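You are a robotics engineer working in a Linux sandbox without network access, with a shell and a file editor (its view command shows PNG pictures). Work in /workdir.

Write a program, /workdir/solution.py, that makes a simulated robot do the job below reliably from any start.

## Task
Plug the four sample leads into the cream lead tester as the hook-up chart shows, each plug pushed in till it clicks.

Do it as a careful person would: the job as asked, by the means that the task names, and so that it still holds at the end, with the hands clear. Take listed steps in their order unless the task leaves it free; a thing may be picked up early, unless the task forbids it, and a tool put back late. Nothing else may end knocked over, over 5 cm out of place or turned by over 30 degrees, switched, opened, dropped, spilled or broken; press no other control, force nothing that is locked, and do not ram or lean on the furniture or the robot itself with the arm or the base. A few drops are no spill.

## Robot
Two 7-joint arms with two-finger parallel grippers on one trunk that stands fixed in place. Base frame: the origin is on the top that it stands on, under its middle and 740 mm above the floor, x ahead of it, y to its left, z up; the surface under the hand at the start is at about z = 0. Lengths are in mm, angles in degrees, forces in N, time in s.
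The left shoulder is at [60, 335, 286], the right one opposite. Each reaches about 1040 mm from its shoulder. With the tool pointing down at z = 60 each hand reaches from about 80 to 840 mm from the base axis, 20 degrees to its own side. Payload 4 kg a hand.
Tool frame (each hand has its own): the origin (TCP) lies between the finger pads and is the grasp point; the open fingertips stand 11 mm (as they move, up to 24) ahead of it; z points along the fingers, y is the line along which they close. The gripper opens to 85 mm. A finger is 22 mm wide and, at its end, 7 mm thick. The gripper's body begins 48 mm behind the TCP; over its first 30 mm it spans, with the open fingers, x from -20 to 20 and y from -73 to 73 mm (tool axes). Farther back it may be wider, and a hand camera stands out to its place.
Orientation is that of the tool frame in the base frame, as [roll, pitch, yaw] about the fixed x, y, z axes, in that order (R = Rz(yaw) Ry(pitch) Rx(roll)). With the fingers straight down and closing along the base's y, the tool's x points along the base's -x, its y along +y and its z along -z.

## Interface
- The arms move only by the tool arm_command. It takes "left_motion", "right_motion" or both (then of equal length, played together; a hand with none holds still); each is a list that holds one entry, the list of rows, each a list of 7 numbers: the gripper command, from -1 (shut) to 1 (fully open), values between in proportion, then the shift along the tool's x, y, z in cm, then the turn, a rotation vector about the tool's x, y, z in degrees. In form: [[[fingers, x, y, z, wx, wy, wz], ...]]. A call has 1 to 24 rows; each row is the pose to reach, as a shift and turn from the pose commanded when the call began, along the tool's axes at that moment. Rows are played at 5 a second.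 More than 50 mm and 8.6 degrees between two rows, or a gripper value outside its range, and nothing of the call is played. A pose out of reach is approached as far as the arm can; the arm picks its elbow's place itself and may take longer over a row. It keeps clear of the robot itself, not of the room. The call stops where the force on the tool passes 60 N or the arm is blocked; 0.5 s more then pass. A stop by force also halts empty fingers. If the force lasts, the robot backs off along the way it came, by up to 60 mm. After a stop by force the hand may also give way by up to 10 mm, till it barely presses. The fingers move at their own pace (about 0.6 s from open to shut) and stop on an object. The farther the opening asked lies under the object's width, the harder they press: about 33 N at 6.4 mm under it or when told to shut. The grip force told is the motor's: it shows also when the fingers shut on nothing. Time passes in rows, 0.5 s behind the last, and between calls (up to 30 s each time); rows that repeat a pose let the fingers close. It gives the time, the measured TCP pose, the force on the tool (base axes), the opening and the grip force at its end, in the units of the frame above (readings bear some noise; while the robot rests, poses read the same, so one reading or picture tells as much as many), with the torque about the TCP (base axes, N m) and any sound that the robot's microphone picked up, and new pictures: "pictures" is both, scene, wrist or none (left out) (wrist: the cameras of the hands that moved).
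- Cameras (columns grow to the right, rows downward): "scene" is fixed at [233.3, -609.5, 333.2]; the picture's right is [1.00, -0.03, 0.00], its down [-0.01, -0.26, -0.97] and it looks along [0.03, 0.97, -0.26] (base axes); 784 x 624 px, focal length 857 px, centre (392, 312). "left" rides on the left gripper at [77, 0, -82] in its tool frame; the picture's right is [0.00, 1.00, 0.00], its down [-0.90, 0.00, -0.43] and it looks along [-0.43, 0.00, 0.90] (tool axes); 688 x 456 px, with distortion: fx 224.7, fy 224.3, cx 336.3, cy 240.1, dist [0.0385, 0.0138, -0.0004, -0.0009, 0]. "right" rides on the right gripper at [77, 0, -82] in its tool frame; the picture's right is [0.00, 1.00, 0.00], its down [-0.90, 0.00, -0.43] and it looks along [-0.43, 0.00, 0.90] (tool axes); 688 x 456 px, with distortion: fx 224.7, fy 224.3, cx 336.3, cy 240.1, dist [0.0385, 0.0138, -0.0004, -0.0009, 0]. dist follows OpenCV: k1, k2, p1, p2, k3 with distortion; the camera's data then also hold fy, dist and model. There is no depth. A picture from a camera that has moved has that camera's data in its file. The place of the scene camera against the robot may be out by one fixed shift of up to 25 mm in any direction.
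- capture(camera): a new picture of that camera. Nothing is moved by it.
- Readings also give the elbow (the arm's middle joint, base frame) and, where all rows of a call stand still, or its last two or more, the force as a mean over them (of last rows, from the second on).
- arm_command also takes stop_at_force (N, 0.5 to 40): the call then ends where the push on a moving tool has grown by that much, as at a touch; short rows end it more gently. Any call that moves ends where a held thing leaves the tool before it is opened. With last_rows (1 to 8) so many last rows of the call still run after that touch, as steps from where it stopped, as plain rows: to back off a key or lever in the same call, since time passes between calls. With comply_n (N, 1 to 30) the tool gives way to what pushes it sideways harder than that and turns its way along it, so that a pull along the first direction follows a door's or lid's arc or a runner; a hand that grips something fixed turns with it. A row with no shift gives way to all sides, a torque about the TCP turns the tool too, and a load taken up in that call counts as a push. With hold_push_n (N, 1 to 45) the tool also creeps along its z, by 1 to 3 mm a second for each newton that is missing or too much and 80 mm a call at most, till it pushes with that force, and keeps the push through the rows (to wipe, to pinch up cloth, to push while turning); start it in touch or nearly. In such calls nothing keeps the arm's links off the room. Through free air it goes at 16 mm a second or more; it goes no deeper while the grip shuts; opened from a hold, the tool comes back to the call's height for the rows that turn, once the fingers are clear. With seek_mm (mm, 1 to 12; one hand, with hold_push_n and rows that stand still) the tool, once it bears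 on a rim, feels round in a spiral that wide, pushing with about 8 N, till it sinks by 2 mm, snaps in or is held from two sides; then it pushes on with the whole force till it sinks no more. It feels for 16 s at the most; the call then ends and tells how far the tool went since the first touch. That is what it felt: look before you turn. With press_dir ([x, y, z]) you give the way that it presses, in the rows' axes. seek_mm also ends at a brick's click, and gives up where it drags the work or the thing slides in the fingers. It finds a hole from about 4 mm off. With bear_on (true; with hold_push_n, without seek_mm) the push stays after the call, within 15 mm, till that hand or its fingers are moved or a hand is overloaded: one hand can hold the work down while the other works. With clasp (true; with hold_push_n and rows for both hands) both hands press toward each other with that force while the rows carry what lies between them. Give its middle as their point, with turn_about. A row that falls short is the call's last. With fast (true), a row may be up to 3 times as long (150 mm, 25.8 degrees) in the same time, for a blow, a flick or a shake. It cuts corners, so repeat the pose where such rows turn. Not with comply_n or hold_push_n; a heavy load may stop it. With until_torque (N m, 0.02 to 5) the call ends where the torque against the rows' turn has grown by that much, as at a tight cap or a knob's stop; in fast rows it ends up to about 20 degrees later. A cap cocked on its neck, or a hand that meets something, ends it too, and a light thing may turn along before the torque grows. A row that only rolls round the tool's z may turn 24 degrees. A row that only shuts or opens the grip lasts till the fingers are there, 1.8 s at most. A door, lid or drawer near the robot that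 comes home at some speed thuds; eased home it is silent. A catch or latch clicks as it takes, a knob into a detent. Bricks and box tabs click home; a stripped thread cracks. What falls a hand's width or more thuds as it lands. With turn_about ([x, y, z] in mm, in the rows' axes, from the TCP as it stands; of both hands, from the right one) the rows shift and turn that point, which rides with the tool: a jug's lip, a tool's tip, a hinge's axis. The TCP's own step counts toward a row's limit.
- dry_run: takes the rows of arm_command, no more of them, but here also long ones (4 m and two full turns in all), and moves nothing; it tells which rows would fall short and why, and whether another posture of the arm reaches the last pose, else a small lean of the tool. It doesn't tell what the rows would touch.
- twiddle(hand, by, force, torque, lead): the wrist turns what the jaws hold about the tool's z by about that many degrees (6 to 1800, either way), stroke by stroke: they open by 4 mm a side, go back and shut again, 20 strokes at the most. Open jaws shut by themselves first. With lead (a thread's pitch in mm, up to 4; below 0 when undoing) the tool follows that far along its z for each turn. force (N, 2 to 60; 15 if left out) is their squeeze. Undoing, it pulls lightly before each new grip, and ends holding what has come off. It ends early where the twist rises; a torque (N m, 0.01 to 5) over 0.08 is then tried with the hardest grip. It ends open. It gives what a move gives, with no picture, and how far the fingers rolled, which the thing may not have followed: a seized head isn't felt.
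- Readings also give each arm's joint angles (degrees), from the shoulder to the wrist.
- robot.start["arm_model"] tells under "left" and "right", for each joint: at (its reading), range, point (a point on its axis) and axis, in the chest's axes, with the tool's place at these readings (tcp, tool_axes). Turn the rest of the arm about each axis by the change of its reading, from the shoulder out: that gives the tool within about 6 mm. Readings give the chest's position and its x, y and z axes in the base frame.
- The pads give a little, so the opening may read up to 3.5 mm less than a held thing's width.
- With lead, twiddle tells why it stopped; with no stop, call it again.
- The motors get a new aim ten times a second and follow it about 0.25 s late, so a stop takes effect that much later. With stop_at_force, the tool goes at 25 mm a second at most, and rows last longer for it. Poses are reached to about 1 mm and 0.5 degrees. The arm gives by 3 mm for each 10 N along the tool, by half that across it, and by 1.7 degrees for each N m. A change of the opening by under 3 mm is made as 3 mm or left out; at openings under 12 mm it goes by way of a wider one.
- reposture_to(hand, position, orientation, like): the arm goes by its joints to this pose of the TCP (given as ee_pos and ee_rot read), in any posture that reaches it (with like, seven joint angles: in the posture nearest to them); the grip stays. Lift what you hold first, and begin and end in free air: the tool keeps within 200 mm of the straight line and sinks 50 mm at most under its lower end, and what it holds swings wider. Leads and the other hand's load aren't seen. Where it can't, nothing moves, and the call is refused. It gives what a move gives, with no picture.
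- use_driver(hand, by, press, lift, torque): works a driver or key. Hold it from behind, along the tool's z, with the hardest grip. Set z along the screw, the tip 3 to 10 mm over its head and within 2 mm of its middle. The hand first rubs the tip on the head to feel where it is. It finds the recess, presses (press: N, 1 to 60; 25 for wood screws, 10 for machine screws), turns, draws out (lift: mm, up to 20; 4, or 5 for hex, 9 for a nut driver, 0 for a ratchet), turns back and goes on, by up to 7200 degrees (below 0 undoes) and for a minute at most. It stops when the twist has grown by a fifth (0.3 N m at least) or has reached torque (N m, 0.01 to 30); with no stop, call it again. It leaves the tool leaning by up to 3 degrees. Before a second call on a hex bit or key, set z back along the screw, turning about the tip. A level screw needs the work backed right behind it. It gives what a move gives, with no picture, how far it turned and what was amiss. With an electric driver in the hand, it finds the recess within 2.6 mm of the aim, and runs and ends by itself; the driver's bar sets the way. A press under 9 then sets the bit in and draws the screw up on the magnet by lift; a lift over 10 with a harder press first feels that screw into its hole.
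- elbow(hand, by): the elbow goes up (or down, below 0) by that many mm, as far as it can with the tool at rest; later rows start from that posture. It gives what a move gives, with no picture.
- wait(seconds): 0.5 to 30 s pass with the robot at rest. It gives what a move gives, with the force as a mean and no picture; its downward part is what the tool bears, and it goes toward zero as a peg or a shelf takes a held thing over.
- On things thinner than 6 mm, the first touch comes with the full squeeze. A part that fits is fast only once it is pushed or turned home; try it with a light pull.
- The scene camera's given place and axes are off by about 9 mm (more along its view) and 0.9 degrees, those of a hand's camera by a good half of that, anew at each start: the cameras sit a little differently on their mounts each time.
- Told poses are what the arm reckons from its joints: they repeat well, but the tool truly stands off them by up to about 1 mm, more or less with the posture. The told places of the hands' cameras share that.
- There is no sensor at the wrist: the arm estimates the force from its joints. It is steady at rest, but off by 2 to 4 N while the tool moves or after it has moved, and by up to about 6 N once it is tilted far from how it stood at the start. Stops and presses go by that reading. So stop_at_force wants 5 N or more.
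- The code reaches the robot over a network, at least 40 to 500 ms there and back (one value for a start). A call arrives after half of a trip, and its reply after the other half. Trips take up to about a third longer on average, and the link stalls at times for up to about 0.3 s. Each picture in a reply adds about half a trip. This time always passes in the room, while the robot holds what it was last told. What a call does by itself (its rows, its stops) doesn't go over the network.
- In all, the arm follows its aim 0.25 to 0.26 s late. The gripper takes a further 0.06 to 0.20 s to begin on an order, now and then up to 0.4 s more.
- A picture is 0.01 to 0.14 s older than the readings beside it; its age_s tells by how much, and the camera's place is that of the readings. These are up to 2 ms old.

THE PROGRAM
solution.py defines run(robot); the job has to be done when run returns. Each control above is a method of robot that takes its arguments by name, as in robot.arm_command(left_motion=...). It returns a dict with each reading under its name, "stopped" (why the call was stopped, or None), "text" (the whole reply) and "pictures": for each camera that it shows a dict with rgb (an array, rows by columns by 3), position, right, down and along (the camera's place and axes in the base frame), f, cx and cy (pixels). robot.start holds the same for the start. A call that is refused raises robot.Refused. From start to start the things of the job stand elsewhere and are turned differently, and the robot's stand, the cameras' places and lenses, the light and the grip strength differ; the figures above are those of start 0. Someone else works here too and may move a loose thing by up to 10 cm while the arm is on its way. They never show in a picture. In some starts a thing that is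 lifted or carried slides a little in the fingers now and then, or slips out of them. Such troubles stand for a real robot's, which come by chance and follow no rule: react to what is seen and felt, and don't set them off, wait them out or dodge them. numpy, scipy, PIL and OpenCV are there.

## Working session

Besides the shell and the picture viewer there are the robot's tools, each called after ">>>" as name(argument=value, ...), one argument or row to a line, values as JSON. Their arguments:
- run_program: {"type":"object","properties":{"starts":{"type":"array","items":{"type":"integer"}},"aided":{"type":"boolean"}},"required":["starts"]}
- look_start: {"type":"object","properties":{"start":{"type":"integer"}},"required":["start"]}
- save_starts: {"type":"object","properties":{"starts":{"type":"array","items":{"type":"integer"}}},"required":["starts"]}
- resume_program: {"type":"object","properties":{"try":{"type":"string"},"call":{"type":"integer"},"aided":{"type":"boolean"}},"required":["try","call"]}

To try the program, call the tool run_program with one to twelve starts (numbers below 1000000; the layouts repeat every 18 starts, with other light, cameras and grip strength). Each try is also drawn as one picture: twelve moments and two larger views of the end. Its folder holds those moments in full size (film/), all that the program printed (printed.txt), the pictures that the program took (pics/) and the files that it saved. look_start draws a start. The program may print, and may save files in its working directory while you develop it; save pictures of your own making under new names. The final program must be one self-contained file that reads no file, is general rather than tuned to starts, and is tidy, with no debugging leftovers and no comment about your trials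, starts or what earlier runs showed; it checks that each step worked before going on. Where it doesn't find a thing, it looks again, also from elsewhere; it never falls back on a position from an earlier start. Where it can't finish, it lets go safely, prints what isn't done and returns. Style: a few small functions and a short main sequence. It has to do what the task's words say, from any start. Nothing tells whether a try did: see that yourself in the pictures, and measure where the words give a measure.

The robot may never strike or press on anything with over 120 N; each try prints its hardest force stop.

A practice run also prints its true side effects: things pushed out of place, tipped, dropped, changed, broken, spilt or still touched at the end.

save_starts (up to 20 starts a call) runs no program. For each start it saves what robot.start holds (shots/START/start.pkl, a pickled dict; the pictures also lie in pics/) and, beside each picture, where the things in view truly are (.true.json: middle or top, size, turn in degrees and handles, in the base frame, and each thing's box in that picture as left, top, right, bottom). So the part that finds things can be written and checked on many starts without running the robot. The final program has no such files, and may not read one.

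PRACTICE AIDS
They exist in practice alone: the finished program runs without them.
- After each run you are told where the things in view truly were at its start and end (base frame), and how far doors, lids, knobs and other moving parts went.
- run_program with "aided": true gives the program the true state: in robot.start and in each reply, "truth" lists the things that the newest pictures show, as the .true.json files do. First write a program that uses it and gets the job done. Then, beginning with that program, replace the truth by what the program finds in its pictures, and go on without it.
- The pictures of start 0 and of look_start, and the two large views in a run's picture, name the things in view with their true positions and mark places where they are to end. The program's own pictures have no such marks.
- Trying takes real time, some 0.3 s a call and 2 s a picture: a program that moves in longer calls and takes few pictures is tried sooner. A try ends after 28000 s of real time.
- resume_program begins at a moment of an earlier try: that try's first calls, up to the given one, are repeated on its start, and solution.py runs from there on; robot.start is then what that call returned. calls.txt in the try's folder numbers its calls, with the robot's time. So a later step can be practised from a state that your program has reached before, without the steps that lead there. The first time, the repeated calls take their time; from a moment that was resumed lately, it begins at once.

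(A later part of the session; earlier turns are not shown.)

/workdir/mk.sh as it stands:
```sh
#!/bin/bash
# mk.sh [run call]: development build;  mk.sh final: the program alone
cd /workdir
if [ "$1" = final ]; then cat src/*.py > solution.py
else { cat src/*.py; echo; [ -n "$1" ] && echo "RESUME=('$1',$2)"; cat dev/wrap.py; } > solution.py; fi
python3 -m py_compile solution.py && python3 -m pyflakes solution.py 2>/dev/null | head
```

```bash
cd /workdir && cat src/30_plugs.py src/40_hand.py
```

```text
# ---------------------------------------------------------------- the plugs

@dataclass
class Plug:
    pose: Pose
    colour: str
    score: float


def box_edges(box):
    """Points on a box's edges, with the edge's direction and the normals of its two faces."""
    edges = []
    for axis in range(3):
        b, c = (axis + 1) % 3, (axis + 2) % 3
        for i, j in itertools.product((0, 1), repeat=2):
            for along in np.arange(box[0, axis] + 1.5, box[1, axis] - 1.4, 1.5):
                point = np.zeros(3)
                point[[axis, b, c]] = along, box[i, b], box[j, c]
                edges.append([point, np.eye(3)[axis], np.eye(3)[b] * (2 * i - 1), np.eye(3)[c] * (2 * j - 1)])
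    return np.array(edges)


GLOW = 0.6  # by so many pixels a white thing looks larger than it is
PLUG_EDGES = np.concatenate([box_edges(BODY), box_edges(NOSE)])


def read_pixels(image, pixels):
    return cv2.remap(image, pixels.astype(np.float32), None, cv2.INTER_LINEAR)


def outline_matches(view, pose, reach):
    """Points of the plug's outline, their outward normals and the pixels of the white edge nearby."""
    points, along, first, second = np.moveaxis(PLUG_EDGES, 1, 0)
    sight = pose.into(view.pose.at) - points
    rim = (sight * first).sum(1) * (sight * second).sum(1) < 0
    points, along, outward = points[rim], along[rim], (first + second)[rim]
    pixels = view.project(pose.out(points))
    normals = (view.project(pose.out(points + along)) - pixels)[:, ::-1] * [1, -1]
    normals /= np.linalg.norm(normals, axis=1, keepdims=True) + 1e-9
    normals *= np.sign(((view.project(pose.out(points + outward)) - pixels) * normals).sum(1, keepdims=True))
    offsets = np.arange(-reach - 2, reach + 2.1, 0.5)
    lines = pixels[:, None] + normals[:, None] * offsets[:, None]
    white, bench = read_pixels(view.shades["white"], lines), read_pixels(view.shades["bench"], lines)
    step = np.minimum(white[:, :-8], white[:, 2:-6] + 0.3) * bench[:, 8:]
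    step *= (white[:, 4:-4] >= 0.5) & (white[:, 5:-3] < 0.5)
    best = (step * (1 - 0.3 * np.abs(offsets[4:-4]) / reach)).argmax(1)
    index = np.arange(len(best))
    inner, outer = white[index, best + 4], white[index, best + 5]
    offset = offsets[best + 4] + 0.5 * (inner - 0.5) / np.maximum(inner - outer, 1e-3)
    hidden = read_pixels(view.silhouette(pose, (BODY, NOSE, BOOT)), (pixels + 1.8 * normals)[None])[0]
    good = (step[index, best] > 0.35) & (hidden == 0)
    return points[good], normals[good], (pixels + normals * offset[:, None])[good]


def fit_plug(views, guess, leeway, reaches=(5, 3, 2)):
    """The pose on the bench whose outline fits the pictures; leeway is how far its six values may stray."""
    step = np.zeros(6)
    for reach in reaches:
        matches = [outline_matches(view, guess.nudged(step), reach) for view in views]

        def misses(values):
            pose = guess.nudged(values)
            errors = np.concatenate([((view.project(pose.out(points)) - pixels) * normals).sum(1) + GLOW
                                     for view, (points, normals, pixels) in zip(views, matches)])
            lowest = min(pose.out(corners(BODY))[:, 2].min(), 4)
            return np.r_[errors / (1 + (errors / 0.6) ** 2) ** 0.25, values / leeway, lowest * (0.4 + 2 * (lowest < 0))]

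        step = least_squares(misses, step, max_nfev=8).x
    return guess.nudged(step)


def plug_score(view, pose):
    """Near 1 where a plug in this pose is white all over and has the bench round it."""
    x, y = view.project(pose.at).astype(int)
    if not (10 < x < view.rgb.shape[1] - 10 and 10 < y < view.rgb.shape[0] - 10):
        return 0.0
    window = np.s_[max(y - 60, 0):y + 60, max(x - 60, 0):x + 60]
    plug = view.silhouette(pose, (BODY, NOSE))[window]
    tail = view.silhouette(pose, (BOOT + [[0, -1, -1], [0, 1, 1]],))[window]
    wider = view.silhouette(pose, [box + [[-3.5] * 3, [3.5] * 3] for box in (BODY, NOSE)])[window]
    inside = cv2.erode(plug, None) > tail
    ring = wider > (cv2.dilate(plug, None) | tail)
    white, bench = view.shades["white"][window], view.shades["bench"][window]
    if inside.sum() < 12 or not ring.any():
        return 0.0
    cables = np.clip(1 - white - bench, 0, 1)[inside].mean()
    return (white[inside].mean() + 0.8 * min(cables, 0.3) - white[ring].mean()
            - 1.5 * max(0.6 - bench[ring].mean(), 0))


def boot_shares(views, pose):
    """For each lead's colour, how much of the stretch right behind a plug shows it."""
    points = pose.out(grid([0, 0, 0], [1, 0, 0], [0, 1, 0], np.arange(-23.0, -13.0), np.array([-1.0, 0.0, 1.0])))
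    return {colour: np.mean([view.sample(view.shades[colour], points).mean() for view in views]) for colour in COLOURS}


def plug_guesses(view, tester, covered):
    """Poses on the bench where the picture has something shaped like a plug with its lead."""
    step = 1.5
    xs, ys = np.arange(-340, 130, step), np.arange(-420, 420, step)
    points = grid(tester.at + 7 * UP, tester.axes[:, 1], tester.axes[:, 0], ys, xs)
    white = view.sample(view.shades["white"] * (1 - covered), points)
    lead = view.sample(1 - view.shades["bench"], points)
    offsets = grid([0, 0, 0], [0, 1, 0], [1, 0, 0], np.arange(-22, 23) * step, np.arange(-22, 23) * step)
    yaws, scores = np.arange(-180, 180, 12.0), []
    for yaw in yaws:
        x, y, _ = np.moveaxis(offsets @ turn("z", yaw), -1, 0)
        plug = (abs(x) < 10) & (abs(y) < 7) | (x > 0) & (x < 18) & (abs(y) < 5)
        ring = (x > -19) & (x < 26) & (abs(y) < 16) & ((abs(y) > 12) | (x > 22) | (x < -15) & (abs(y) > 7))
        tail = (x > -30) & (x < -13) & (abs(y) < 2)
        scores.append(cv2.filter2D(white, -1, plug / plug.sum() - ring / ring.sum())
                      + 0.3 * cv2.filter2D(lead, -1, tail / tail.sum()))
    best, which = np.max(scores, 0), np.argmax(scores, 0)
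    peaks = np.argwhere((best > 0.65) & (best >= cv2.dilate(best, np.ones((11, 11), np.uint8))))
    peaks = sorted(map(tuple, peaks), key=lambda peak: -best[peak])[:16]
    return [flat_pose(*points[peak][:2], tester.yaw + yaws[which[peak]], 6.0) for peak in peaks]


def settle_plug(views, tester, guess, leeway, colours):
    """The best fit near a guess, either way round, flat or on its narrow side, for a lead of the given colours."""
    fits = []
    for step, doubt in (([0, 0, 0, 0, 0, 0], 0.0), ([7, 0, 0, 0, 0, 180], 0.02), ([0, 0, 1.5, 90, 0, 0], 0.04)):
        pose = fit_plug(views, guess.nudged(step), leeway)
        shares, tail = boot_shares(views, pose), tester.into(pose.out([-26, 0, 0]))
        colour = max(colours, key=shares.get)
        doubt += (0.7 * max(0.6 - sum(shares.values()), 0) + 0.3 * max(0.6 - shares[colour], 0)
                  + ((tail > TESTER[0]) & (tail < TESTER[1])).all())
        fits.append(Plug(pose, colour, np.mean([plug_score(view, pose) for view in views]) - doubt))
    return max(fits, key=lambda plug: plug.score)


def raised_guess(views, guess, colour):
    """The pose near a guess, up to the sockets' height, at which all pictures show a plug's body and boot."""
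    steps = np.arange(-27.0, 28.0, 3)
    shifts = np.stack(np.meshgrid(steps, steps, np.arange(0.0, 40.0, 3)), -1).reshape(-1, 1, 3)
    share = lambda shade, points: np.min([view.sample(view.shades[shade], guess.out(shifts + points)).mean(1)
                                          for view in views], 0)
    scores = share("white", surface(BODY)) + 0.5 * share(colour, np.outer(np.arange(-24, -13, 2), [1, 0, 0]))
    return Pose(guess.out(shifts[scores.argmax(), 0]), guess.axes)


def measure_plug(views, tester, rough):
    """A plug's pose from close views: flat on the bench, unless it is clearly raised or tilted."""
    guess, leeway = flat_pose(*rough.pose.at[:2], rough.pose.yaw, 6.0), np.array([9, 9, 4, 30, 10, 20])
    plug = settle_plug(views, tester, guess, leeway, [rough.colour])
    if plug.score < 0.75:
        raised = settle_plug(views, tester, raised_guess(views, guess, rough.colour), leeway, [rough.colour])
        plug = raised if raised.score > plug.score + 0.2 else plug
    yaw, pitch, roll = plug.pose.angles
    if plug.pose.at[2] < 9.5 and -5 < pitch < 7 and abs(roll) < 14:
        flat = flat_pose(*plug.pose.at[:2], yaw, 6.0)
        plug.pose = fit_plug(views, flat, np.array([3, 3, 0.01, 0.01, 0.01, 5]), reaches=(2,))
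    else:
        plug.pose.at[2] -= 1.2  # its lower edges are lost in its own shadow
    return plug


def loose_plugs(view, tester, seated, colours):
    """What looks like a plug lying about in a picture."""
    boxes = [np.array([[0, y, 0], [TESTER[1, 0], y + 55, TOP]]) for y in np.arange(*TESTER[:, 1], 55)]
    boxes += [BODY + tester.into(seat(tester, name).at) for name in seated]
    covered = cv2.dilate(view.silhouette(tester, boxes), None)
    covered[int(view.centre[1] + 0.17 * view.focal[1]):] = 1  # the fingers' part of the picture
    return [settle_plug([view], tester, guess, np.array([9, 9, 0.5, 2, 2, 20]), colours)
            for guess in plug_guesses(view, tester, covered)]


def sort_out(views, found, wanted):
    """Among plugs found in several pictures, the likeliest one for each wanted colour."""
    plugs, fits = [], []
    for plug in sorted(found, key=lambda plug: -plug.score):
        if plug.score > 0.5 and all(np.linalg.norm(plug.pose.at - other.pose.at) > 13 for other in plugs):
            showing = [view for view in views if plug_score(view, plug.pose) > 0.45]
            shares = boot_shares(showing or views, plug.pose)
            plugs.append(plug)
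            fits.append([plug.score - 0.25 * (1 - shares[colour]) for colour in wanted])
    pairs = zip(*linear_sum_assignment(np.reshape(fits, (len(plugs), len(wanted))), maximize=True))
    return [Plug(plugs[row].pose, wanted[column], fits[row][column]) for row, column in pairs]


def seat_gap(views, tester, name):
    """How far the plug in a socket stands out from its seat, or None if the socket is empty."""
    gaps, evidence, shares = np.arange(-1.0, 9.0), 0, []
    for view in views:
        white, tail = view.shades["white"], view.silhouette(seat(tester, name), [BOOT - [[12, 0, 0], [0, 0, 0]]])
        bodies = [white[view.silhouette(seat(tester, name, gap), [BODY]) > tail] for gap in gaps]
        evidence += np.array([(body - 0.6).sum() for body in bodies])
        shares.append([body.sum() / max(body.size, 1) for body in bodies])
    best = evidence.argmax()
    return gaps[best] if np.min(shares, 0)[best] > 0.45 else None


def lead_course(views, plug):
    """Poses along the plug's boot and the first stretch of its lead, as far as that runs level."""
    x, y, z = plug.pose.out([-24, 0, 0])
    course = [flat_pose(x, y, plug.pose.yaw, 3.0 if z < 11 else z - 1)]
    ahead = grid([0, 0, 0], [-1, 0, 0], [0, 1, 0], np.arange(3.0, 14.0), np.zeros(1))
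    while len(course) < 9:
        bends = [course[-1].nudged([0, 0, 0, 0, 0, angle]) for angle in range(-28, 29, 4)]
        shares = [np.mean([view.sample(view.shades[plug.colour], bend.out(ahead)) for view in views]) for bend in bends]
        if max(shares) < 0.5:
            break
        course.append(bends[np.argmax(shares)].nudged([-8, 0, 0, 0, 0, 0]))
    return course


# ---------------------------------------------------------------- the hands

FINGERS_DOWN = np.diag([-1.0, 1.0, -1.0])
SHOULDER = np.array([60.0, 335.0])  # the left one
WORKING_POSTURE = [50, 20, -10, 90, 5, 70, 120]  # joint angles, the same for either arm
PARKED_POSTURE = [0, 5, 40, 90, 0, 88, 130]
TRAVEL_Z = 120.0  # the fingertips clear the tester from this height on
FREE_Z = 190.0  # no seated lead reaches the fingers at this height


def place_at(point, yaw, lean=0.0, roll=0.0):
    """A place of the tool: x, y, z, yaw, forward lean and roll; with all angles 0 it points straight down."""
    return np.array([*point, yaw, lean, roll], float)


def upright(place):
    """The frame at the TCP with x ahead (away from the camera) and z back along the fingers."""
    return Pose(np.array(place[:3], float), turn("ZYX", place[3], -place[4], place[5]))


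def place_of(frame):
    """The place whose upright frame this is."""
    yaw, pitch, roll = frame.angles
    return place_at(frame.at, yaw, -pitch, roll)


def tool_pose(place):
    return Pose(np.array(place[:3], float), upright(place).axes @ FINGERS_DOWN)


def holding(held, pose):
    """The place that brings a plug, which sits in the hand as held, into a pose."""
    axes = pose.axes @ held.axes.T
    return place_of(Pose(pose.at - axes @ held.at, axes))


def moved(place, shift):
    return place + [*shift, 0, 0, 0]


def at_height(place, z):
    return moved(place, UP * (z - place[2]))


class Hand:
    """One arm with its gripper and camera: place is where the tool was told to be, actual where it is."""

    def __init__(self, robot, side):
        self.robot, self.side = robot, side
        self.outward = 1 if side == "left" else -1
        self.mount, self.opening, self.place, self.parked = np.zeros(6), 85.0, np.zeros(6), False
        self.note(robot.start)
        self.place = self.actual

    def note(self, reply):
        read = lambda name: np.array(reply[f"{self.side}_{name}"], float)
        self.actual = place_of(Pose(read("ee_pos"), turn("xyz", *read("ee_rot")) @ FINGERS_DOWN))
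        self.actual[3] = self.place[3] + wrap(self.actual[3] - self.place[3])
        self.force, self.width = read("contact_force"), float(read("width"))
        return reply

    def call(self, control, **arguments):
        try:
            return self.note(getattr(self.robot, control)(**arguments))
        except self.robot.Refused as refusal:
            self.place = self.actual
            raise Trouble(f"a move of the {self.side} hand was refused ({refusal})") from refusal

    def motion(self, places):
        """The rows that lead through the given places, as an argument for the robot."""
        start, rows = tool_pose(self.place), []
        for pose in map(tool_pose, places):
            spin = Rotation.from_matrix(start.axes.T @ pose.axes).as_rotvec(degrees=True)
            rows.append([self.opening / 42.5 - 1, *(start.into(pose.at) / 10).tolist(), *spin.tolist()])
        return {f"{self.side}_motion": [rows]}

    def reaches(self, *places):
        return "every row is in reach" in self.robot.dry_run(**self.motion(places))["text"]

    def play(self, places, **options):
        """One arm_command through the given places."""
        motion = self.motion(places)
        self.place, self.parked = places[-1], False
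        reply = self.call("arm_command", **motion, **options)
        if reply["stopped"] or "out of reach" in reply["text"]:
            self.place = self.actual
        return reply

    def go(self, *targets, stride=35.0, slack=6.0, picture=False, **options):
        """Move by straight lines, and make sure of arriving to within slack."""
        places, last = [], self.place
        for target in targets:
            count = max(np.linalg.norm(target[:3] - last[:3]) / stride, np.abs(target[3:] - last[3:]).sum() / 8, 1)
            places += list(np.linspace(last, target, int(np.ceil(count)) + 1)[1:])
            last = target
        places += [last] * (1 + picture)
        while places:
            batch, places = places[:20], places[20:]
            reply = self.play(batch, pictures="wrist" if picture and not places else "none", **options)
            if reply["stopped"] or (np.abs(self.actual - batch[-1]) * [1, 1, 1, 2, 2, 2]).max() > slack:
                raise Trouble(f"the {self.side} hand did not get to its place ({reply['stopped'] or 'out of reach'})")
            if places:
                places = list(np.linspace(self.place, batch[-1], 5)[1:]) * (self.place is not batch[-1]) + places
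        return View(reply["pictures"][self.side], self.mount) if picture else None

    def grip(self, opening):
        self.opening = opening
        self.play([self.place] * 3)

    def look_from(self, place, opening=85.0):
        """Travel above everything on the bench to a place, or as near as the arm gets, and take a picture."""
        self.opening = opening
        rise = [at_height(self.place, TRAVEL_Z)] * int(self.place[2] < TRAVEL_Z)
        return self.go(*rise, place, slack=np.inf, picture=True)

    def feel_to(self, place, force):
        """Move slowly to a place; False if something holds the hand back."""
        count = int(np.clip(np.linalg.norm((place - self.place)[:3]) / 8, 2, 24))
        return not self.play(list(np.linspace(self.place, place, count + 1)[1:]), stop_at_force=force)["stopped"]

    def let_go(self):
        """Open the fingers and rise clear; where a lead catches on them, go down again and slip it off sideways."""
        low = moved(self.place, 18 * UP)
        with suppress(Trouble):
            self.grip(max(self.opening, 25))
            for aside in (0, 20, -20, 40, -40):
                if self.place[2] > FREE_Z - 5 or self.feel_to(at_height(self.place, FREE_Z), 5):
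                    break
                self.feel_to(moved(low, aside * upright(low).axes[:, 1]), 12)

    def strain(self, place):
        """How near the arm is to a limit with its fingers down at this place; from 1 on it is there."""
        reach = place[:2] - SHOULDER * [1, self.outward]
        roll = self.outward * (place[3] - heading(reach))
        distance = np.linalg.norm(reach)
        return max((330 - distance) / 85, (distance - 620) / 90, (35 - roll) / 50, (roll - 290) / 50)

    def take_posture(self, out, yaw, like):
        """Go by the joints to a place high above the bench, on the hand's own side."""
        self.place = place_at([335, self.outward * out, 400], self.outward * yaw)
        angles = Rotation.from_matrix(tool_pose(self.place).axes).as_euler("xyz", degrees=True)
        self.call("reposture_to", hand=self.side, position=self.place[:3].tolist(), orientation=angles.tolist(),
                  like=like)

    def park(self):
        high = place_at([335, self.outward * max(self.outward * self.place[1], 250), 400], self.outward * 40)
        with suppress(Trouble):
            self.go(at_height(self.place, max(self.place[2], 160)), high, stride=48, slack=60)
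        if self.actual[2] < 150:
            raise Trouble(f"the {self.side} hand does not get clear of the bench")
        self.take_posture(540, 90, PARKED_POSTURE)
        self.parked = True

    def come_in(self):
        self.take_posture(250, 40, WORKING_POSTURE)
        self.parked = False
```

```bash
cd /workdir && cat src/45_plan.py
```

```text
# ---------------------------------------------------------------- planning

TIP = 24.4  # how far the fingertips stand ahead of the TCP when they hold a plug
RAISED = 6.0  # this much above a grasp, the fingertips clear the leads and the fingers' links clear the plugs
NARROW, WIDE = 20.0, 40.0  # the openings for the last step down, and for edging other plugs aside
CARRY_Z = 90.0  # at this height a held plug passes over seated ones and their leads


def cover_cost(point, sockets):
    """How much a lead that hangs between two sockets is in the way of a plug at this point."""
    ys = [SOCKET_Y[name] for name in sockets]
    tip = -30 - np.sqrt(max(140 ** 2 - (ys[0] - ys[1]) ** 2 / 4, 40 ** 2))
    loop = np.float32([[0, ys[0]], [-55, ys[0]], [tip, np.mean(ys)], [-55, ys[1]], [0, ys[1]]])
    inside = cv2.pointPolygonTest(loop, point[:2].tolist(), True)
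    return float(ramp(abs(inside), 45, 10)) + 0.3 * (inside > 0)


def next_colour(chart, points):
    """The lead to begin with, so that finished leads hang least over plugs that still wait."""
    def cost(order):
        return sum(cover_cost(point, chart[early])
                   for early, late in itertools.combinations(order, 2) for point in points[late])
    return min(itertools.permutations(points), key=cost)[0]


def first_move_cost(point, partner, name):
    """A lead's first move should spread its two ends: else the partner is twisted over or dragged off."""
    spread = (SOCKET_Y[name] - partner[1]) * np.sign(point[1] - partner[1])
    distance = np.hypot(SOCKET_Y[name] - partner[1], partner[0] + 10)
    crossing = (point[1] > partner[1]) != name.isdigit()
    return max(130 - spread, 0) + max(distance - 200, 0) + 40 * crossing


def next_move(job, plugs):
    """The plug to take next and its socket."""
    free = {colour: [name for name in names if name not in job.seated] for colour, names in job.chart.items()}
    loose = {colour: [plug for plug in plugs if plug.colour == colour] for colour in COLOURS}
    ready = [colour for colour in COLOURS if loose[colour]]
    if not ready:
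        raise Trouble("no loose plug is in view")
    ready = [colour for colour in ready if job.failures[colour] <= min(job.failures[other] for other in ready) + 3]
    points = {colour: [job.tester.into(plug.pose.at) for plug in loose[colour]] for colour in ready}
    begun = [colour for colour in ready if len(free[colour]) == 1]
    colour = begun[0] if begun else next_colour(job.chart, points)
    doubts = [400 * max(0.8 - plug.score, 0) + sum(100 * (np.linalg.norm(plug.pose.at - at) < 15) for at in job.missed)
              for plug in loose[colour]]
    moves = [(doubt + first_move_cost(points[colour][index], points[colour][index - 1], name), index, name)
             for index, doubt in enumerate(doubts) for name in free[colour]]
    _, index, name = min(moves)
    return loose[colour][index], name


def gripper_gap(place, opening, points):
    """How far the gripper stays from the nearest of some points."""
    x, y, back = upright(place).into(points).T
    half_width = opening / 2 + np.interp(back, [-20, -19, 12, 15, 72], [7.5, 13.5, 13.5, 31, 54])
    half_depth = np.interp(back, [-4, -2, 18, 20, 76, 80], [11, 16, 16, 20, 20, 54])
    return np.max([abs(x) - half_depth, abs(y) - half_width, -TIP - back], 0).min(initial=99)


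def obstacles(job, plug):
    """Points round a plug: on the tester and the seated plugs, and on the other loose plugs."""
    shape = np.concatenate([surface(box) for box in (BODY, NOSE, BOOT)])
    fixed = [job.tester.out(surface(TESTER)), *(seat(job.tester, name).out(shape) for name in job.seated)]
    loose = [np.zeros((0, 3)), *(other.pose.out(shape) for other in job.others)]
    return [points[np.linalg.norm((points - plug.pose.at)[:, :2], axis=1) < 150]
            for points in map(np.concatenate, (fixed, loose))]


def clutter(views, plug, course, others):
    """Points round a plug where the pictures leave room for other leads: on the bench, and hanging above it."""
    frame, heights = flat_pose(*plug.pose.at[:2], plug.pose.yaw), np.array([3.0, 8.0, *np.arange(15, 52, 3)])
    layer = grid(frame.at, frame.axes[:, 1], frame.axes[:, 0], np.arange(-100, 101, 2.0), np.arange(-150, 81, 2.0))
    taken = np.ones((len(heights), *layer.shape[:2]), bool)
    grown = lambda mask: cv2.dilate(mask, None, iterations=2)
    for view in views:
        bodies = grown(sum(view.silhouette(each.pose, (BODY, NOSE)) for each in (plug, *others))) > 0
        tail = grown(view.silhouette(plug.pose, [BOOT - [[25, 0, 2], [0, 0, 0]]])
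                     + sum(view.silhouette(pose, [BOOT + [15, 0, 0]]) for pose in course)) > 0
        foreign = sum(view.shades[colour] for colour in COLOURS[:3] if colour != plug.colour)
        empty = np.where(bodies, 1 - foreign, view.shades["bare"] + tail * grown(view.shades[plug.colour]))
        taken &= [view.sample(empty, layer + z * UP) < 0.5 for z in heights]
    return layer[taken[:2].any(0)], layer[taken[2:].any(0)]


def area_under(points, place, behind, ahead, half_width):
    """The square millimetres that clutter takes up of a rectangle round the fingertips."""
    x, y, _ = flat_pose(*upright(place).out([0, 0, -TIP])[:2], place[3]).into(points).T
    return 4.0 * ((x >= -behind) & (x <= ahead) & (abs(y) <= half_width)).sum()


@dataclass
class Grasp:
    cost: float
    place: np.ndarray
    opening: float  # on the way in
    square: bool  # on the plug's body, fit for plugging in; any other grasp serves to move the plug
    lean: float = 0.0  # against the plug, to keep the gripper off the tester
    way: list = None  # the places that lead to just above it
    crowded: bool = False  # other plugs have to be edged aside


def body_grasp(pose, lean=0.0, ahead=0.0, aside=0.0):
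    """The place from which the fingers hold a plug's body, their front corners 4 mm behind its front."""
    corner = pose.nudged([6 + ahead, aside, 22 * np.sin(np.radians(lean)) - 4.7, 0, -lean, 0])
    frame = corner.nudged([-11, 0, TIP, 0, 0, 0])
    tips = frame.out(corners([[-11, -NARROW / 2 - 7, -TIP], [11, NARROW / 2 + 7, 0]]))
    return moved(place_of(frame), UP * max(1.2 - tips[:, 2].min(), 0))


def possible_grasps(plug, course):
    """Where the fingers could shut on a plug or on its lead, with a cost for being off the best place."""
    yaw, pitch, roll = plug.pose.angles
    roll = wrap(2 * roll) / 2
    roll = roll if abs(roll) < 62 else roll - 90 * np.sign(roll)
    level = Pose(plug.pose.at, turn("ZYX", yaw, pitch, np.clip(roll, -25, 25)))
    stances = (0, 27), (-2, 27), (2, 27), (0, 22)
    for lean, ahead, (aside, opening) in itertools.product((0, 15, 30), (0, -3, 3), stances):
        cost = (1.2 - ahead / 8) * lean + 3 * (abs(ahead) + abs(aside)) + 2 * (27 - opening)
        yield Grasp(cost, body_grasp(level, lean, ahead, aside), opening, True, lean)
    for (index, pose), askew in itertools.product(enumerate(course), (0, -28, 28)):
        place = place_at(pose.at + (TIP - 2.3) * UP, pose.yaw + askew)
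        yield Grasp(90 + 6 * index + 0.5 * abs(askew), place, NARROW, False)


def ways_in(grasp, hanging, skim):
    """Ways down where nothing hangs and in from there, pushing leads aside, each with its cost."""
    raised, ahead, half_width = moved(grasp.place, RAISED * UP), turn("z", grasp.place[3]), grasp.opening / 2 + 9
    for x, y in itertools.product((0, -12, -24, -36, -48, 14, 28, 42), (0, -12, 12, -24, 24, -36, 36, -48, 48)):
        down = moved(raised, ahead @ [x, 0, 0])
        entry = at_height(moved(down, ahead @ [0, y, 0]), max(skim, down[2]))
        cost = 0.5 * abs(x) + 0.7 * abs(y) + 2 * area_under(hanging, entry, 15 + grasp.lean / 2, 27, half_width)
        yield cost, [entry, at_height(down, entry[2]), down, raised]


def plan_grasp(job, views, plug):
    """The best grasp that the gripper has room for, away from places that were tried in vain."""
    course = lead_course(views, plug)
    (lying, hanging), (fixed, loose) = clutter(views, plug, course, job.others), obstacles(job, plug)
    fits = lambda place, opening: gripper_gap(place, opening, fixed) > 3 and gripper_gap(place, opening, loose) > 1
    grasps = []
    for grasp in possible_grasps(plug, course):
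        raised = moved(grasp.place, RAISED * UP)
        grasp.crowded = gripper_gap(grasp.place, NARROW, loose) < 2
        if fits(raised, grasp.opening) and min(gripper_gap(grasp.place, NARROW, fixed),
                                               gripper_gap(raised, WIDE, fixed) if grasp.crowded else 9) > 3:
            grasp.cost += (12 * grasp.crowded + 0.4 * area_under(lying, grasp.place, 12, 12, NARROW / 2 + 9)
                           + sum(120 * ramp(np.linalg.norm((grasp.place - tried.place)[:2]), 14, 7)
                                 for tried in job.tried if tried.square == grasp.square))
            grasps.append(grasp)
    grasps.sort(key=lambda grasp: grasp.cost)
    chosen = [grasp for grasp in grasps if grasp.square][:12] + [grasp for grasp in grasps if not grasp.square][:12]
    skim = plug.pose.out(corners(BODY))[:, 2].max() + 2 + TIP
    options = [(grasp.cost + cost, grasp, way) for grasp in chosen for cost, way in ways_in(grasp, hanging, skim)]
    for _, grasp, way in sorted(options, key=lambda option: option[0]):
        legs = itertools.pairwise([moved(way[0], 40 * UP), *way])
        if all(fits(place, grasp.opening) for leg in legs for place in np.linspace(*leg, 5)):
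            grasp.way = way
            return grasp
    raise Trouble(f"there is no room to take the {plug.colour} plug")


def free_spot(job, point):
    """A new place on the bench near a point, but not at it, that is clear of plugs and of hanging leads."""
    start = job.tester.into(point)
    finished = [names for names in job.chart.values() if set(names) <= set(job.seated)]

    def cost(spot):
        way = (spot - start)[:2]
        return (abs(way[0]) + 1.5 * abs(way[1]) + 5 * max(28 - np.linalg.norm(way), 0)
                + sum(5 * max(48 - np.linalg.norm(spot - job.tester.into(other.pose.at)), 0) for other in job.others)
                + sum(2 * max(40 - np.linalg.norm(spot - used), 0) for used in job.spots)
                + sum(100 * cover_cost(spot, names) for names in finished))
    job.spots.append(min((np.array([x, y, 6.0]) for x in range(-155, -60, 10) for y in range(-170, 201, 10)), key=cost))
    return job.tester.out(job.spots[-1])


def carry_path(job, start, end, colour):
    """From a grasp to a socket: back from the tester, then across, low as long as no seated lead is near."""
    tester = job.tester
    behind = lambda place: moved(place, tester.axes[:, 0] * min(-70 - tester.into(place[:3])[0], 0))
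    seated_ys = [SOCKET_Y[name] for name in job.seated]
    path, z = [], CARRY_Z if colour in job.seated.values() else start[2]
    for place in [*np.linspace(start, behind(start), 4), *np.linspace(behind(start), behind(end), 12)[1:]]:
        if seated_ys and min(seated_ys) - 65 < tester.into(place[:3])[1] < max(seated_ys) + 65:
            z = CARRY_Z
        path.append(at_height(place, max(z, place[2])))
    return path + [at_height(end, path[-1][2]), end]
```

```bash
cd /workdir && cat src/50_steps.py; cat dev/wrap.py; cat dev/s.sh dev/p.sh dev/ed.py
```

```text
# ---------------------------------------------------------------- the steps of the job

LOOKOUTS = [(310, 0), (260, 150), (260, -150), (380, 0), (250, 0)]  # points from above which the tester is sought


class Job:
    """The hands, and what is known of the tester, the chart and the plugs."""

    def __init__(self, robot):
        self.hands = [Hand(robot, side) for side in ("left", "right")]
        self.worker = self.tester = self.labels = self.chart = None
        self.seated, self.proud = {}, {}  # by socket: the colour of its plug, and how far that is short of home
        self.others = []  # the loose plugs beside the one in work
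        self.forget_attempts()
        self.failures = Counter()

    def forget_attempts(self):
        """Since the last click: where plugs were gone for, the grasps tried, and the places used for setting down."""
        self.missed, self.tried, self.spots = [], [], []

    def in_front(self, x, y, z, yaw=0.0, lean=0.0, roll=0.0):
        """A place given in the tester's frame."""
        return place_at(self.tester.out([x, y, z]), self.tester.yaw + yaw, lean, roll)

    @property
    def helper(self):
        return self.hands[self.worker is self.hands[0]]

    def call_in(self, hand):
        """Make a hand the working one, with the other out of its way."""
        self.worker = hand
        if not self.helper.parked:
            self.helper.park()
        if hand.parked:
            hand.come_in()

    def missing(self):
        return [name for name in SOCKET_Y if name not in self.seated or name in self.proud]


def locate_tester(job, x, y):
    """The tester's rough pose, from high above a point."""
    rough = find_tester(job.worker.look_from(place_at([x, y, 280], 0, 25)))
    if not rough:
        raise Trouble("the tester is not in view")
    job.tester = rough


def calibrate(job, x, y):
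    """Find the tester, and the true place of the working hand's camera, from several views of the sockets."""
    hand, away = job.worker, job.worker.outward
    locate_tester(job, x, y)
    places = [(-25, 0, 135, 0, 25), (-25, -away * 20, 125, away * 35, 20), (-70, -away * 50, 125, away * 75, 0),
              (-25, -away * 90, 125, 0, 0), (-25, away * 40, 125, 0, 0), (0, 0, 160, 0, 12)]
    views = [hand.look_from(job.in_front(*place)) for place in places]
    job.tester, hand.mount = fit_tester(views, job.tester, socket_frames(), rough=True, calibrate=True)
    job.labels = top_labels(View(views[-1].picture, hand.mount), job.tester)


def look_at_chart(job, y, yaw, lean):
    job.chart = read_chart(job.worker.look_from(job.in_front(0, y, 250, yaw, lean)), job.tester, job.labels)


def prepare(job):
    """Bring both arms into their postures, calibrate both cameras and read the chart."""
    for hand in sorted(job.hands, key=lambda hand: -hand.outward * hand.place[1]):
        hand.park()
    for hand in job.hands:
        job.call_in(hand)
        first_success(partial(calibrate, job), LOOKOUTS)
    first_success(partial(look_at_chart, job), [(0, 0, 60), (0, 15, 66), (0, -15, 66), (80, 0, 55), (-80, 0, 55)])


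def refind_tester(job, x, y):
    locate_tester(job, x, y)
    view = job.worker.look_from(job.in_front(0, 0, 160, 0, 12))
    job.tester, _ = fit_tester([view], job.tester, job.labels, rough=True)


def overview(job):
    """Two pictures of the bench before the tester; they bring the tester's pose up to date."""
    views = [job.worker.look_from(job.in_front(-45, y * job.worker.outward, 190)) for y in (110, -110)]
    job.tester, _ = fit_tester(views, job.tester, job.labels)
    return views


def survey(job):
    """Check the seated plugs and list the loose ones; while some are missing, look from further places."""
    try:
        views = overview(job)
    except Trouble:
        first_success(partial(refind_tester, job), LOOKOUTS)
        views = overview(job)
    gaps = {name: seat_gap(views, job.tester, name) for name in job.seated}
    job.seated = {name: colour for name, colour in job.seated.items() if gaps[name] is not None}
    job.proud = {name: gaps[name] for name in job.seated if gaps[name] >= 2}
    wanted = [colour for colour, names in job.chart.items() for name in names if name not in job.seated]
    if not wanted:
        return []
    found = [plug for view in views for plug in loose_plugs(view, job.tester, job.seated, wanted)]
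    for x, y, yaw in ((0, -240, -15), (0, 240, 15), (-10, 0, 0), (-110, 0, 0)):
        if sum(plug.score > 0.78 for plug in sort_out(views, found, wanted)) == len(wanted):
            break
        views.append(job.worker.look_from(job.in_front(x, y, 190, yaw)))
        found += loose_plugs(views[-1], job.tester, job.seated, wanted)
    return sort_out(views, found, wanted)


def inspect(job, plug):
    """A close look at a plug from either side and from right above."""
    flat, views = flat_pose(*plug.pose.at[:2], plug.pose.yaw), []
    for x, y in ((60, -50), (60, 50), (-5, 0)):
        point = job.tester.into(flat.out([x, y, TRAVEL_Z]))
        point[0] = min(point[0], max(35, job.tester.into(flat.at)[0]))
        views.append(job.worker.look_from(place_at(job.tester.out(point), flat.yaw), 50))
    seen = measure_plug(views, job.tester, plug)
    shares = boot_shares(views, seen.pose)
    least = 1.05 if job.failures[plug.colour] < 2 else 0.85
    if seen.score + plug.score < least or max(shares.values()) > shares[plug.colour] + 0.75:
        raise Trouble(f"the {plug.colour} plug is not where it was seen")
    return seen, views


def close_on(hand, grasp):
    """Go in along the grasp's way and shut the fingers; returns how far above the grasp they were held up."""
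    hand.go(*grasp.way, stride=8, slack=3, stop_at_force=10)
    if grasp.crowded:
        hand.grip(WIDE)
    hand.grip(NARROW)
    hand.play([grasp.place] * 3)
    short = hand.actual[2] - grasp.place[2]
    if short > 5:
        raise Trouble("something lies under the fingertips")
    if short > 2.2:
        hand.play([moved(hand.actual, UP)] * 2)
    hand.grip(0)
    if not (11 if grasp.square else 1.5) < hand.width < 19.5:
        raise Trouble(f"the fingers shut to {hand.width} mm, which is no hold on the plug")
    return short


def pick(job, plug, grasp):
    """Take the plug and lift it a little. Returns its pose in the hand, and whether it is fit for plugging in."""
    hand, entry = job.worker, grasp.way[0]
    hand.opening = grasp.opening
    job.tried.append(grasp)
    hand.go(at_height(entry, TRAVEL_Z), at_height(entry, 100))
    try:
        short = close_on(hand, grasp)
    except Trouble:
        hand.grip(grasp.opening)
        hand.go(*(at_height(place, max(hand.place[2], entry[2])) for place in (hand.place, entry)), stride=8)
        raise
    held = Pose(upright(hand.actual).into(plug.pose.at) * [1, not grasp.square, 1], turn("y", grasp.lean))
    fit = grasp.square and short <= 2.2 and 13.5 < hand.width < 15.5
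    hand.go(*[moved(place, 2 * UP) for place in grasp.way[::-1][:4 if grasp.square else 1]], stride=8, stop_at_force=8)
    return held, fit


def shift_to_free_spot(job, held):
    """Carry the held plug over a free spot, as far as its lead lets it go."""
    hand = job.worker
    point = upright(hand.place).out(held.at)
    x, y, _ = (free_spot(job, point) - point) @ job.tester.axes
    with suppress(Trouble):
        hand.go(*(moved(hand.place, job.tester.axes @ [x, aside, 0]) for aside in (0, y)), stride=8, stop_at_force=8)


def set_down(job, held):
    hand = job.worker
    shift_to_free_spot(job, held)
    with suppress(Trouble):
        hand.go(moved(hand.place, UP * min(8 - upright(hand.place).out(held.at)[2], 0)), stride=8, stop_at_force=7)
    hand.let_go()


def tip_over(job, held):
    """Roll a plug that was taken on its narrow side so that it falls flat, each time the other way round."""
    hand, first = job.worker, (-1) ** len(job.spots)
    shift_to_free_spot(job, held)
    point = np.array([*upright(hand.place).out(held.at)[:2], 26])
    drawn_back = lambda place, by: moved(place, by * upright(place).axes[:, 2])
    for way, yaw in itertools.product((first, -first), job.tester.yaw + np.array([0, 30, -30, 55, -55])):
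        level, rolled, beyond = (holding(held, Pose(point, turn("ZX", yaw, way * roll))) for roll in (0, 55, 63))
        if (gripper_gap(rolled, 30, job.tester.out(surface(TESTER))) > 5
                and hand.reaches(level, beyond, drawn_back(beyond, 50))):
            hand.go(at_height(hand.place, level[2]), level, rolled, stop_at_force=20)
            hand.grip(30)
            hand.go(drawn_back(rolled, 25), moved(level, 45 * UP), stop_at_force=20)
            break
    hand.let_go()


def facing(job, held, name, gap):
    """The place that has the held plug's nose straight before a socket, gap short of the face."""
    return holding(held, seat(job.tester, name, gap + np.ptp(NOSE[:, 0])))


def bear_down(hand):
    """Press on what lies just under the fingertips with about 47 N."""
    if not hand.play([moved(hand.place, -4 * row * UP) for row in range(1, 6)], stop_at_force=8)["stopped"]:
        raise Trouble("the helping hand found nothing to bear on")
    rest = hand.force[2]
    for _ in range(2):
        hand.play([moved(hand.place, -UP * np.clip(0.4 * (47 + rest - hand.force[2]), -5, 12))] * 3)
    if hand.force[2] - rest < 25:
        raise Trouble("the helping hand does not bear on the tester")


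@contextmanager
def tester_held(job, name):
    """The other hand presses its fingertips on the tester's top, beside the working hand."""
    helper, out = job.helper, job.helper.outward
    touch = job.in_front(65, out * min(out * SOCKET_Y[name] + 90, 150), TOP + 7, roll=-35 * out)
    touch[:3] = upright(touch).out([0, 0, 27])
    clear = moved(touch, [0, out * 150, 110])
    helper.opening = 0
    try:
        helper.go(at_height(moved(clear, [0, out * 60, 0]), 330), clear, stride=48, slack=30)
        helper.go(moved(touch, [0, out * 12, 25]), touch, stride=25)
        bear_down(helper)
        yield
    finally:
        helper.go(moved(helper.actual, [0, 0, 8]), moved(helper.actual, [0, out * 8, 40]), clear, stride=25, slack=30)
        helper.park()


def aim(job, held, name, colour):
    """Check the plug in the hand, and correct the tester's pose by the socket, which shows between the fingers."""
    hand, frames = job.worker, socket_frames()
    view = hand.go(moved(facing(job, held, name, 17), -0.3 * hand.place[4] * UP), stride=6, picture=True)
    frame = upright(hand.actual)
    shares = boot_shares([view], Pose(frame.out(held.at), frame.axes @ held.axes))
    if max(shares, key=shares.get) != colour:
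        raise Trouble(f"the plug in the hand is not the {colour} one")
    spots = spot_marks(view, job.tester, frames, least=0.6)
    if not spots:
        raise Trouble(f"socket {name} does not show in front of the plug")
    mark = min(spots, key=lambda other: abs(SOCKET_Y[other] - SOCKET_Y[name]))
    point = job.tester.out(frames.point(mark))
    shift = least_squares(lambda xy: view.project(point + [*xy, 0]) - spots[mark], [0, 0]).x
    job.tester = Pose(job.tester.at + [*shift, 0], job.tester.axes)


def push(job, start):
    """Push the plug straight in from a place, in small steps that give way sideways; True if it clicks."""
    hand, axes = job.worker, job.tester.axes
    hand.go(start, stride=10, slack=12)
    rest, force = hand.force, np.zeros(3)
    for _ in range(16):
        target = moved(hand.place, axes @ [4.5, *(0.2 * force[1:])])
        target[3:] += 0.7 * (start - hand.actual)[3:]
        reply = hand.play([(hand.place + target) / 2, target, target, target])
        force, depth = (hand.force - rest) @ axes, (hand.actual - start)[:3] @ axes[:, 0] - 3
        if "snap" in reply["text"] or reply["stopped"] or force[0] < (-50 if depth > 2 else -14) or depth > 16:
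            break
    easing = hand.play([(hand.place + hand.actual) / 2, hand.actual, hand.actual])
    return "snap" in reply["text"] + easing["text"]


def insert(job, held, name, colour):
    """With the tester held, push the plug in till it clicks, trying a little off the aim if it meets the rim."""
    hand = job.worker
    with tester_held(job, name):
        aim(job, held, name, colour)
        job.seated[name] = colour
        for aside, up in ((0, 0), (0, 2), (0, -2), (0, 4), (1.8, 0.5), (-1.8, 0.5), (0, 6), (0, -4)):
            start = moved(facing(job, held, name, 3), job.tester.axes @ [0, aside, up])
            if push(job, start):
                break
            hand.go(start, stride=5, slack=12)
        else:
            hand.go(facing(job, held, name, 17), stride=5)
            raise Trouble(f"the {colour} plug did not click into socket {name}")
    hand.grip(24)
    hand.go(moved(hand.place, -3 * job.tester.axes[:, 0]), slack=12)
    hand.let_go()
    job.forget_attempts()


def choose_hand(job, plug, name):
    """A hand that reaches the plug well, if possible the working one."""
    x, y, _ = job.tester.into(plug.pose.at)
    places = [place_at(job.tester.out([before, y, 0]), plug.pose.yaw) for before in (x, -110 if x > -50 else x)]
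    places.append(job.in_front(-30, SOCKET_Y[name], 0))
    return min(job.hands, key=lambda hand: max(0.5, *map(hand.strain, places))
               - 0.1 * (hand is job.worker) - 0.001 * hand.outward * SOCKET_Y[name] * (not job.missed))


def plug_in(job, plug, name):
    """Plug one end of a lead in and return True; if it lies badly for that, only move it to a better place."""
    hand = choose_hand(job, plug, name)
    job.missed.append(plug.pose.at)
    job.call_in(hand)
    plug, views = inspect(job, plug)
    grasp = plan_grasp(job, views, plug)
    held, fit = pick(job, plug, grasp)
    if not fit:
        on_side = grasp.square and hand.width < 13.5
        (tip_over if on_side else set_down)(job, held)
        return False
    try:
        hand.go(*carry_path(job, hand.place, facing(job, held, name, 17), plug.colour), stride=8, stop_at_force=8)
        insert(job, held, name, plug.colour)
    except Trouble:
        if hand.opening == 0 and hand.width > 9:
            set_down(job, held)
        raise
    return True


def press_home(job, name):
    """Take a plug that stands out of its socket, and plug it in anew."""
    hand, pose = job.worker, seat(job.tester, name, job.proud[name])
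    place = body_grasp(pose)
    hand.opening = 22
    hand.go(at_height(place, TRAVEL_Z))
    hand.go(place, stride=8, slack=3, stop_at_force=10)
    hand.grip(0)
    insert(job, Pose(upright(place).into(pose.at), np.eye(3)), name, job.seated[name])


def work(job):
    """Look and plug in till a look shows all eight plugs at home; after a round without a click, change hands."""
    clicked = True
    for _ in range(40):
        hand, clicked, colour = job.worker if clicked else job.helper, False, None
        try:
            job.call_in(hand)
            plugs = survey(job)
            if not job.missing():
                return
            if job.proud:
                press_home(job, min(job.proud))
            else:
                plug, name = next_move(job, plugs)
                colour, job.others = plug.colour, [other for other in plugs if other is not plug]
                clicked = plug_in(job, plug, name)
        except Trouble as trouble:
            print(trouble)
            job.failures[colour] += 1
            job.worker.let_go()
            if job.failures.total() >= 16:
                return


def run(robot):
    job = Job(robot)
    try:
        prepare(job)
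        work(job)
    except Trouble as trouble:
        print(trouble)
    for hand in job.hands:
        if not hand.parked:
            with suppress(Trouble):
                hand.let_go()
                hand.park()
    missing = job.missing()
    print(f"Not done: no plug is home in socket {', '.join(missing)}." if missing else "All four leads are plugged in.")

# ---- development logging (not part of the final program)
import pickle,time,builtins,traceback,re,copy
np.set_printoptions(precision=1,suppress=True,linewidth=220)
LOG=open('log.txt','w'); REC=[]; SPY=None; STATES={}
RESUME=globals().get('RESUME')
def log(*a): builtins.print(*a,file=LOG,flush=True)
def brief(t): return re.sub(r'[;:] the commanded pose.*?(\)|$)',r'\1',str(t)).replace('the force on the tool changed by as much as was asked','touch').replace('stopped in ','')
def print(*a):
    a=[brief(x) for x in a]; log('PRINT',SPY.n if SPY else '',*a); builtins.print(*a)
class Spy:
    def __init__(s,r): s.r=r; s.start=r.start; s.Refused=r.Refused; s.truth=None; s.n=0; s.last=r.start; s.pics=[]
    def __getattr__(s,k):
        f=getattr(s.r,k)
        def g(**kw):
            try: out=f(**kw)
            except s.Refused as e: log('REFUSED',s.n,k,e); raise
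            s.n+=1; s.last=out
            if out.get('pictures') and 'truth' in out: s.truth=out['truth']['things'] if isinstance(out['truth'],dict) else out['truth']
            for side,p in (out.get('pictures') or {}).items(): s.pics.append(0); p['tag']=f'p{len(s.pics)}'; p['truth']=[x for x in s.truth or [] if 'lead' in x['name']]
            extra=[brief(l) for l in out['text'].split('\n') if not l.startswith(('left_','right_','chest','clock','right joints','left joints','stops so far','heard: snap'))]
            if kw.get('stop_at_force')==8 and len(kw.get('left_motion',kw.get('right_motion'))[0])==5 and out['stopped']: extra=[]
            if k=='dry_run': extra=[e[:60] for e in extra]
            if extra: log('      #',s.n,k[:4],str(extra)[:200])
            return out
        return g
def tplug(at):
    P=[x for x in SPY.truth or [] if 'plug' in x['name']]
    return min(P,key=lambda x:np.linalg.norm(at-np.array(x['centre']))) if P else None
def tstr(at):
    t=tplug(at)
    return f"TRUE {t['name'][:3]} {np.array(t['centre'])-at} yaw {wrap(t['yaw']+90):.0f} tilt {t['tilt']} {t.get('foot_top_z')}" if t else ''
def slim(v):
    p={k:x for k,x in v.picture.items() if k!='rgb'}; p['mount']=v.mount; return p
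def hook(name,after):
    f=globals()[name]
    def g(*a,**k):
        r=f(*a,**k)
        try: after(r,*a,**k)
        except Exception: log(traceback.format_exc())
        return r
    globals()[name]=g
def P3(p): return (p.at,p.axes)
def state(job):
    return dict(tester=P3(job.tester),labels=job.labels.strip,chart=job.chart,seated=dict(job.seated),tried=[(g.place,g.square) for g in job.tried],worker=job.worker.side,
      others=[(P3(p.pose),p.colour) for p in job.others],hands=[(h.mount,h.opening,h.place.copy()) for h in job.hands])
def restore(job,S):
    job.tester=Pose(*S['tester']); job.labels=Marks(np.array([16.0,0.0,TOP]),np.array([1.0,0,0]),12,12,S['labels']); job.chart=S['chart']; job.seated=S['seated']; job.tried=[Grasp(0,t[0],27,t[1]) for t in S['tried'] if len(t)==2]
    for h,(m,o,p) in zip(job.hands,S['hands']):
        h.mount,h.opening,h.place,h.parked=m,o,p,h.side!=S['worker']
        if h.side==S['worker']: job.worker=h
hook('calibrate',lambda r,job,*a: log('calib',SPY.n,job.worker.side,job.tester.out([45,0,0]),round(job.tester.yaw,1),job.worker.mount,[x['centre'] for x in SPY.truth or [] if 'tester' in x['name']]))
hook('look_at_chart',lambda r,job,*a: log('chart',SPY.n,' '.join(c[0]+''.join(n) for c,n in job.chart.items())))
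hook('loose_plugs',lambda r,view,tester,seated,c: REC.append(('loose',slim(view),P3(tester),dict(seated))))
_survey=survey
def survey(job):
    STATES[SPY.n]=state(job); n=SPY.n; r=_survey(job)
    log('SURVEY',n,f"p{len(SPY.pics)} {SPY.last['clock']:.0f}s",job.tester.at[:2],round(job.tester.yaw,1),''.join(sorted(job.seated)),job.proud or '',' '.join(f"{p.colour[0]}({job.tester.into(p.pose.at)[0]:.0f},{job.tester.into(p.pose.at)[1]:.0f},{p.pose.yaw:.0f}{'|%d'%(p.score*100) if p.score<.9 else ''})" for p in r))
    return r
hook('next_move',lambda r,job,plugs: log(' move',r[0].colour,job.tester.into(r[0].pose.at)[:2],'->',r[1]))
def _m(r,views,tester,guess):
    REC.append(('measure',[slim(v) for v in views],P3(guess.pose),P3(tester),guess.colour))
    log('  inspect',views[0].picture['tag'],r.colour,round(float(r.score),2),'z%.1f'%r.pose.at[2],r.pose.angles,tstr(r.pose.out([-1,0,0])))
hook('measure_plug',_m)
_plan=plan_grasp
def plan_grasp(job,views,plug):
    REC.append(('grasp',[slim(v) for v in views],P3(plug.pose),plug.colour,state(job)))
    g=_plan(job,views,plug); w=g.way
    log('  grasp',len([r for r in REC if r[0]=='grasp'])-1,job.worker.side[0],'SQ' if g.square else 'TUG','crowded'*int(g.crowded),'cost %.0f'%g.cost,plug.pose.into(g.place[:3]),g.place[3:],g.opening,'entry',((w[0]-w[-1])[:3]@turn('z',w[0][3]))[:2])
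    return g
def _p(r,job,*a):
    if not r[1]: log('  held',SPY.n,r[0].at,r[1],job.worker.width)
hook('pick',_p)
hook('tip_over',lambda r,job,held,*a: log('  tip over',SPY.n,job.tester.into(job.worker.place[:3])[:2],a))
hook('set_down',lambda r,job,held,*a: log('  set down',SPY.n,job.tester.into(job.worker.place[:3])[:2],a))
_spot=spot_marks
def spot_marks(view,tester,marks,least=.74):
    r=_spot(view,tester,marks,least); globals()['LASTVIEW']=view; return r
_aim=aim
def aim(job,held,name,colour):
    h=job.worker; old=job.tester; go=h.go; V=[]
    def g(*a,**k): V.append(go(*a,**k)); return V[-1]
    h.go=g
    try: _aim(job,held,name,colour)
    finally:
        del h.go
        if V:
            U=upright(h.actual); t=tplug(U.out(held.at)); view=V[0]
            REC.append(('aim',slim(view),h.actual.copy(),P3(held),P3(old),name,h.width))
            log('  in hand',view.picture['tag'],held.at,h.width,'aim',old.into(job.tester.at)[:2],*(('ERR',(U.into(np.array(t['centre']))-held.at)@held.axes+[1,0,0],'tilt',t['tilt'],t.get('foot_top_z')) if t else ()))
_push=push
def push(job,start):
    h=job.worker; play=h.play; steps=[]
    def p(*a,**k):
        r=play(*a,**k); steps.append(((h.actual-start)[:3]@job.tester.axes-[3,0,0],h.force@job.tester.axes)); return r
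    h.play=p
    try: r=_push(job,start)
    finally: del h.play
    other=[x for x in job.hands if x is not h][0]
    log('  push',r,SPY.n,' '.join(f"{n[0]:.1f}/{steps[0][1][0]-f[0]:.0f}" for n,f in steps[1:-1]),'| yz',steps[-2][0][1:],'F',steps[-2][1][1:],'helper',SPY.last[other.side+'_contact_force'])
    return r
_prepare=prepare
def prepare(job):
    if RESUME: restore(job,pickle.load(open(f'/workdir/runs/{RESUME[0]}/states.pkl','rb'))[RESUME[1]]); SPY.n=RESUME[1]
    else: _prepare(job)
_run=run
def run(robot):
    global SPY
    SPY=Spy(robot)
    try: _run(SPY)
    finally: pickle.dump(REC,open('rec.pkl','wb')); pickle.dump(STATES,open('states.pkl','wb'))
#!/bin/bash
# the unusual lines of the logs of one run
for d in /workdir/runs/$1_*; do echo "== $(basename $d) $(grep -c '^SURVEY' $d/log.txt) surveys; max push $(grep -h 'push True' $d/log.txt | grep -o '/[0-9]* ' | tr -d '/ ' | sort -n | tail -1)"
grep -h "False\|TUG\|crowded\|  #\|PRINT\|REFUSED\|Traceback\|set down\|tip over" $d/log.txt | grep -v "out of reach\|All four\|held.*False" | cut -c1-${2:-150}; done
#!/bin/bash
# p.sh run K...: file names of the pictures tagged pK
r=$1; shift; for k in "$@"; do c=""; [[ $k == *:* ]] && c=":${k#*:}"; echo "$(ls /workdir/runs/$r/pics/*.png | grep -v '/000_' | sed -n "${k%%:*}p")$c"; done
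def sub(f,a,b):
    s=open(f).read(); assert s.count(a)==1,(f,a,s.count(a)); open(f,'w').write(s.replace(a,b))
def cut(f,a,b,new):
    s=open(f).read(); i=s.index(a); j=s.index(b,i) if b else len(s); open(f,'w').write(s[:i]+new+s[j:])
D,T,P,H,L,S=['/workdir/src/'+n+'.py' for n in ('10_head','20_tester','30_plugs','40_hand','45_plan','50_steps')]; W='/workdir/dev/wrap.py'
```

```bash
cd /workdir && ./mk.sh
```

```text
(no output)
```

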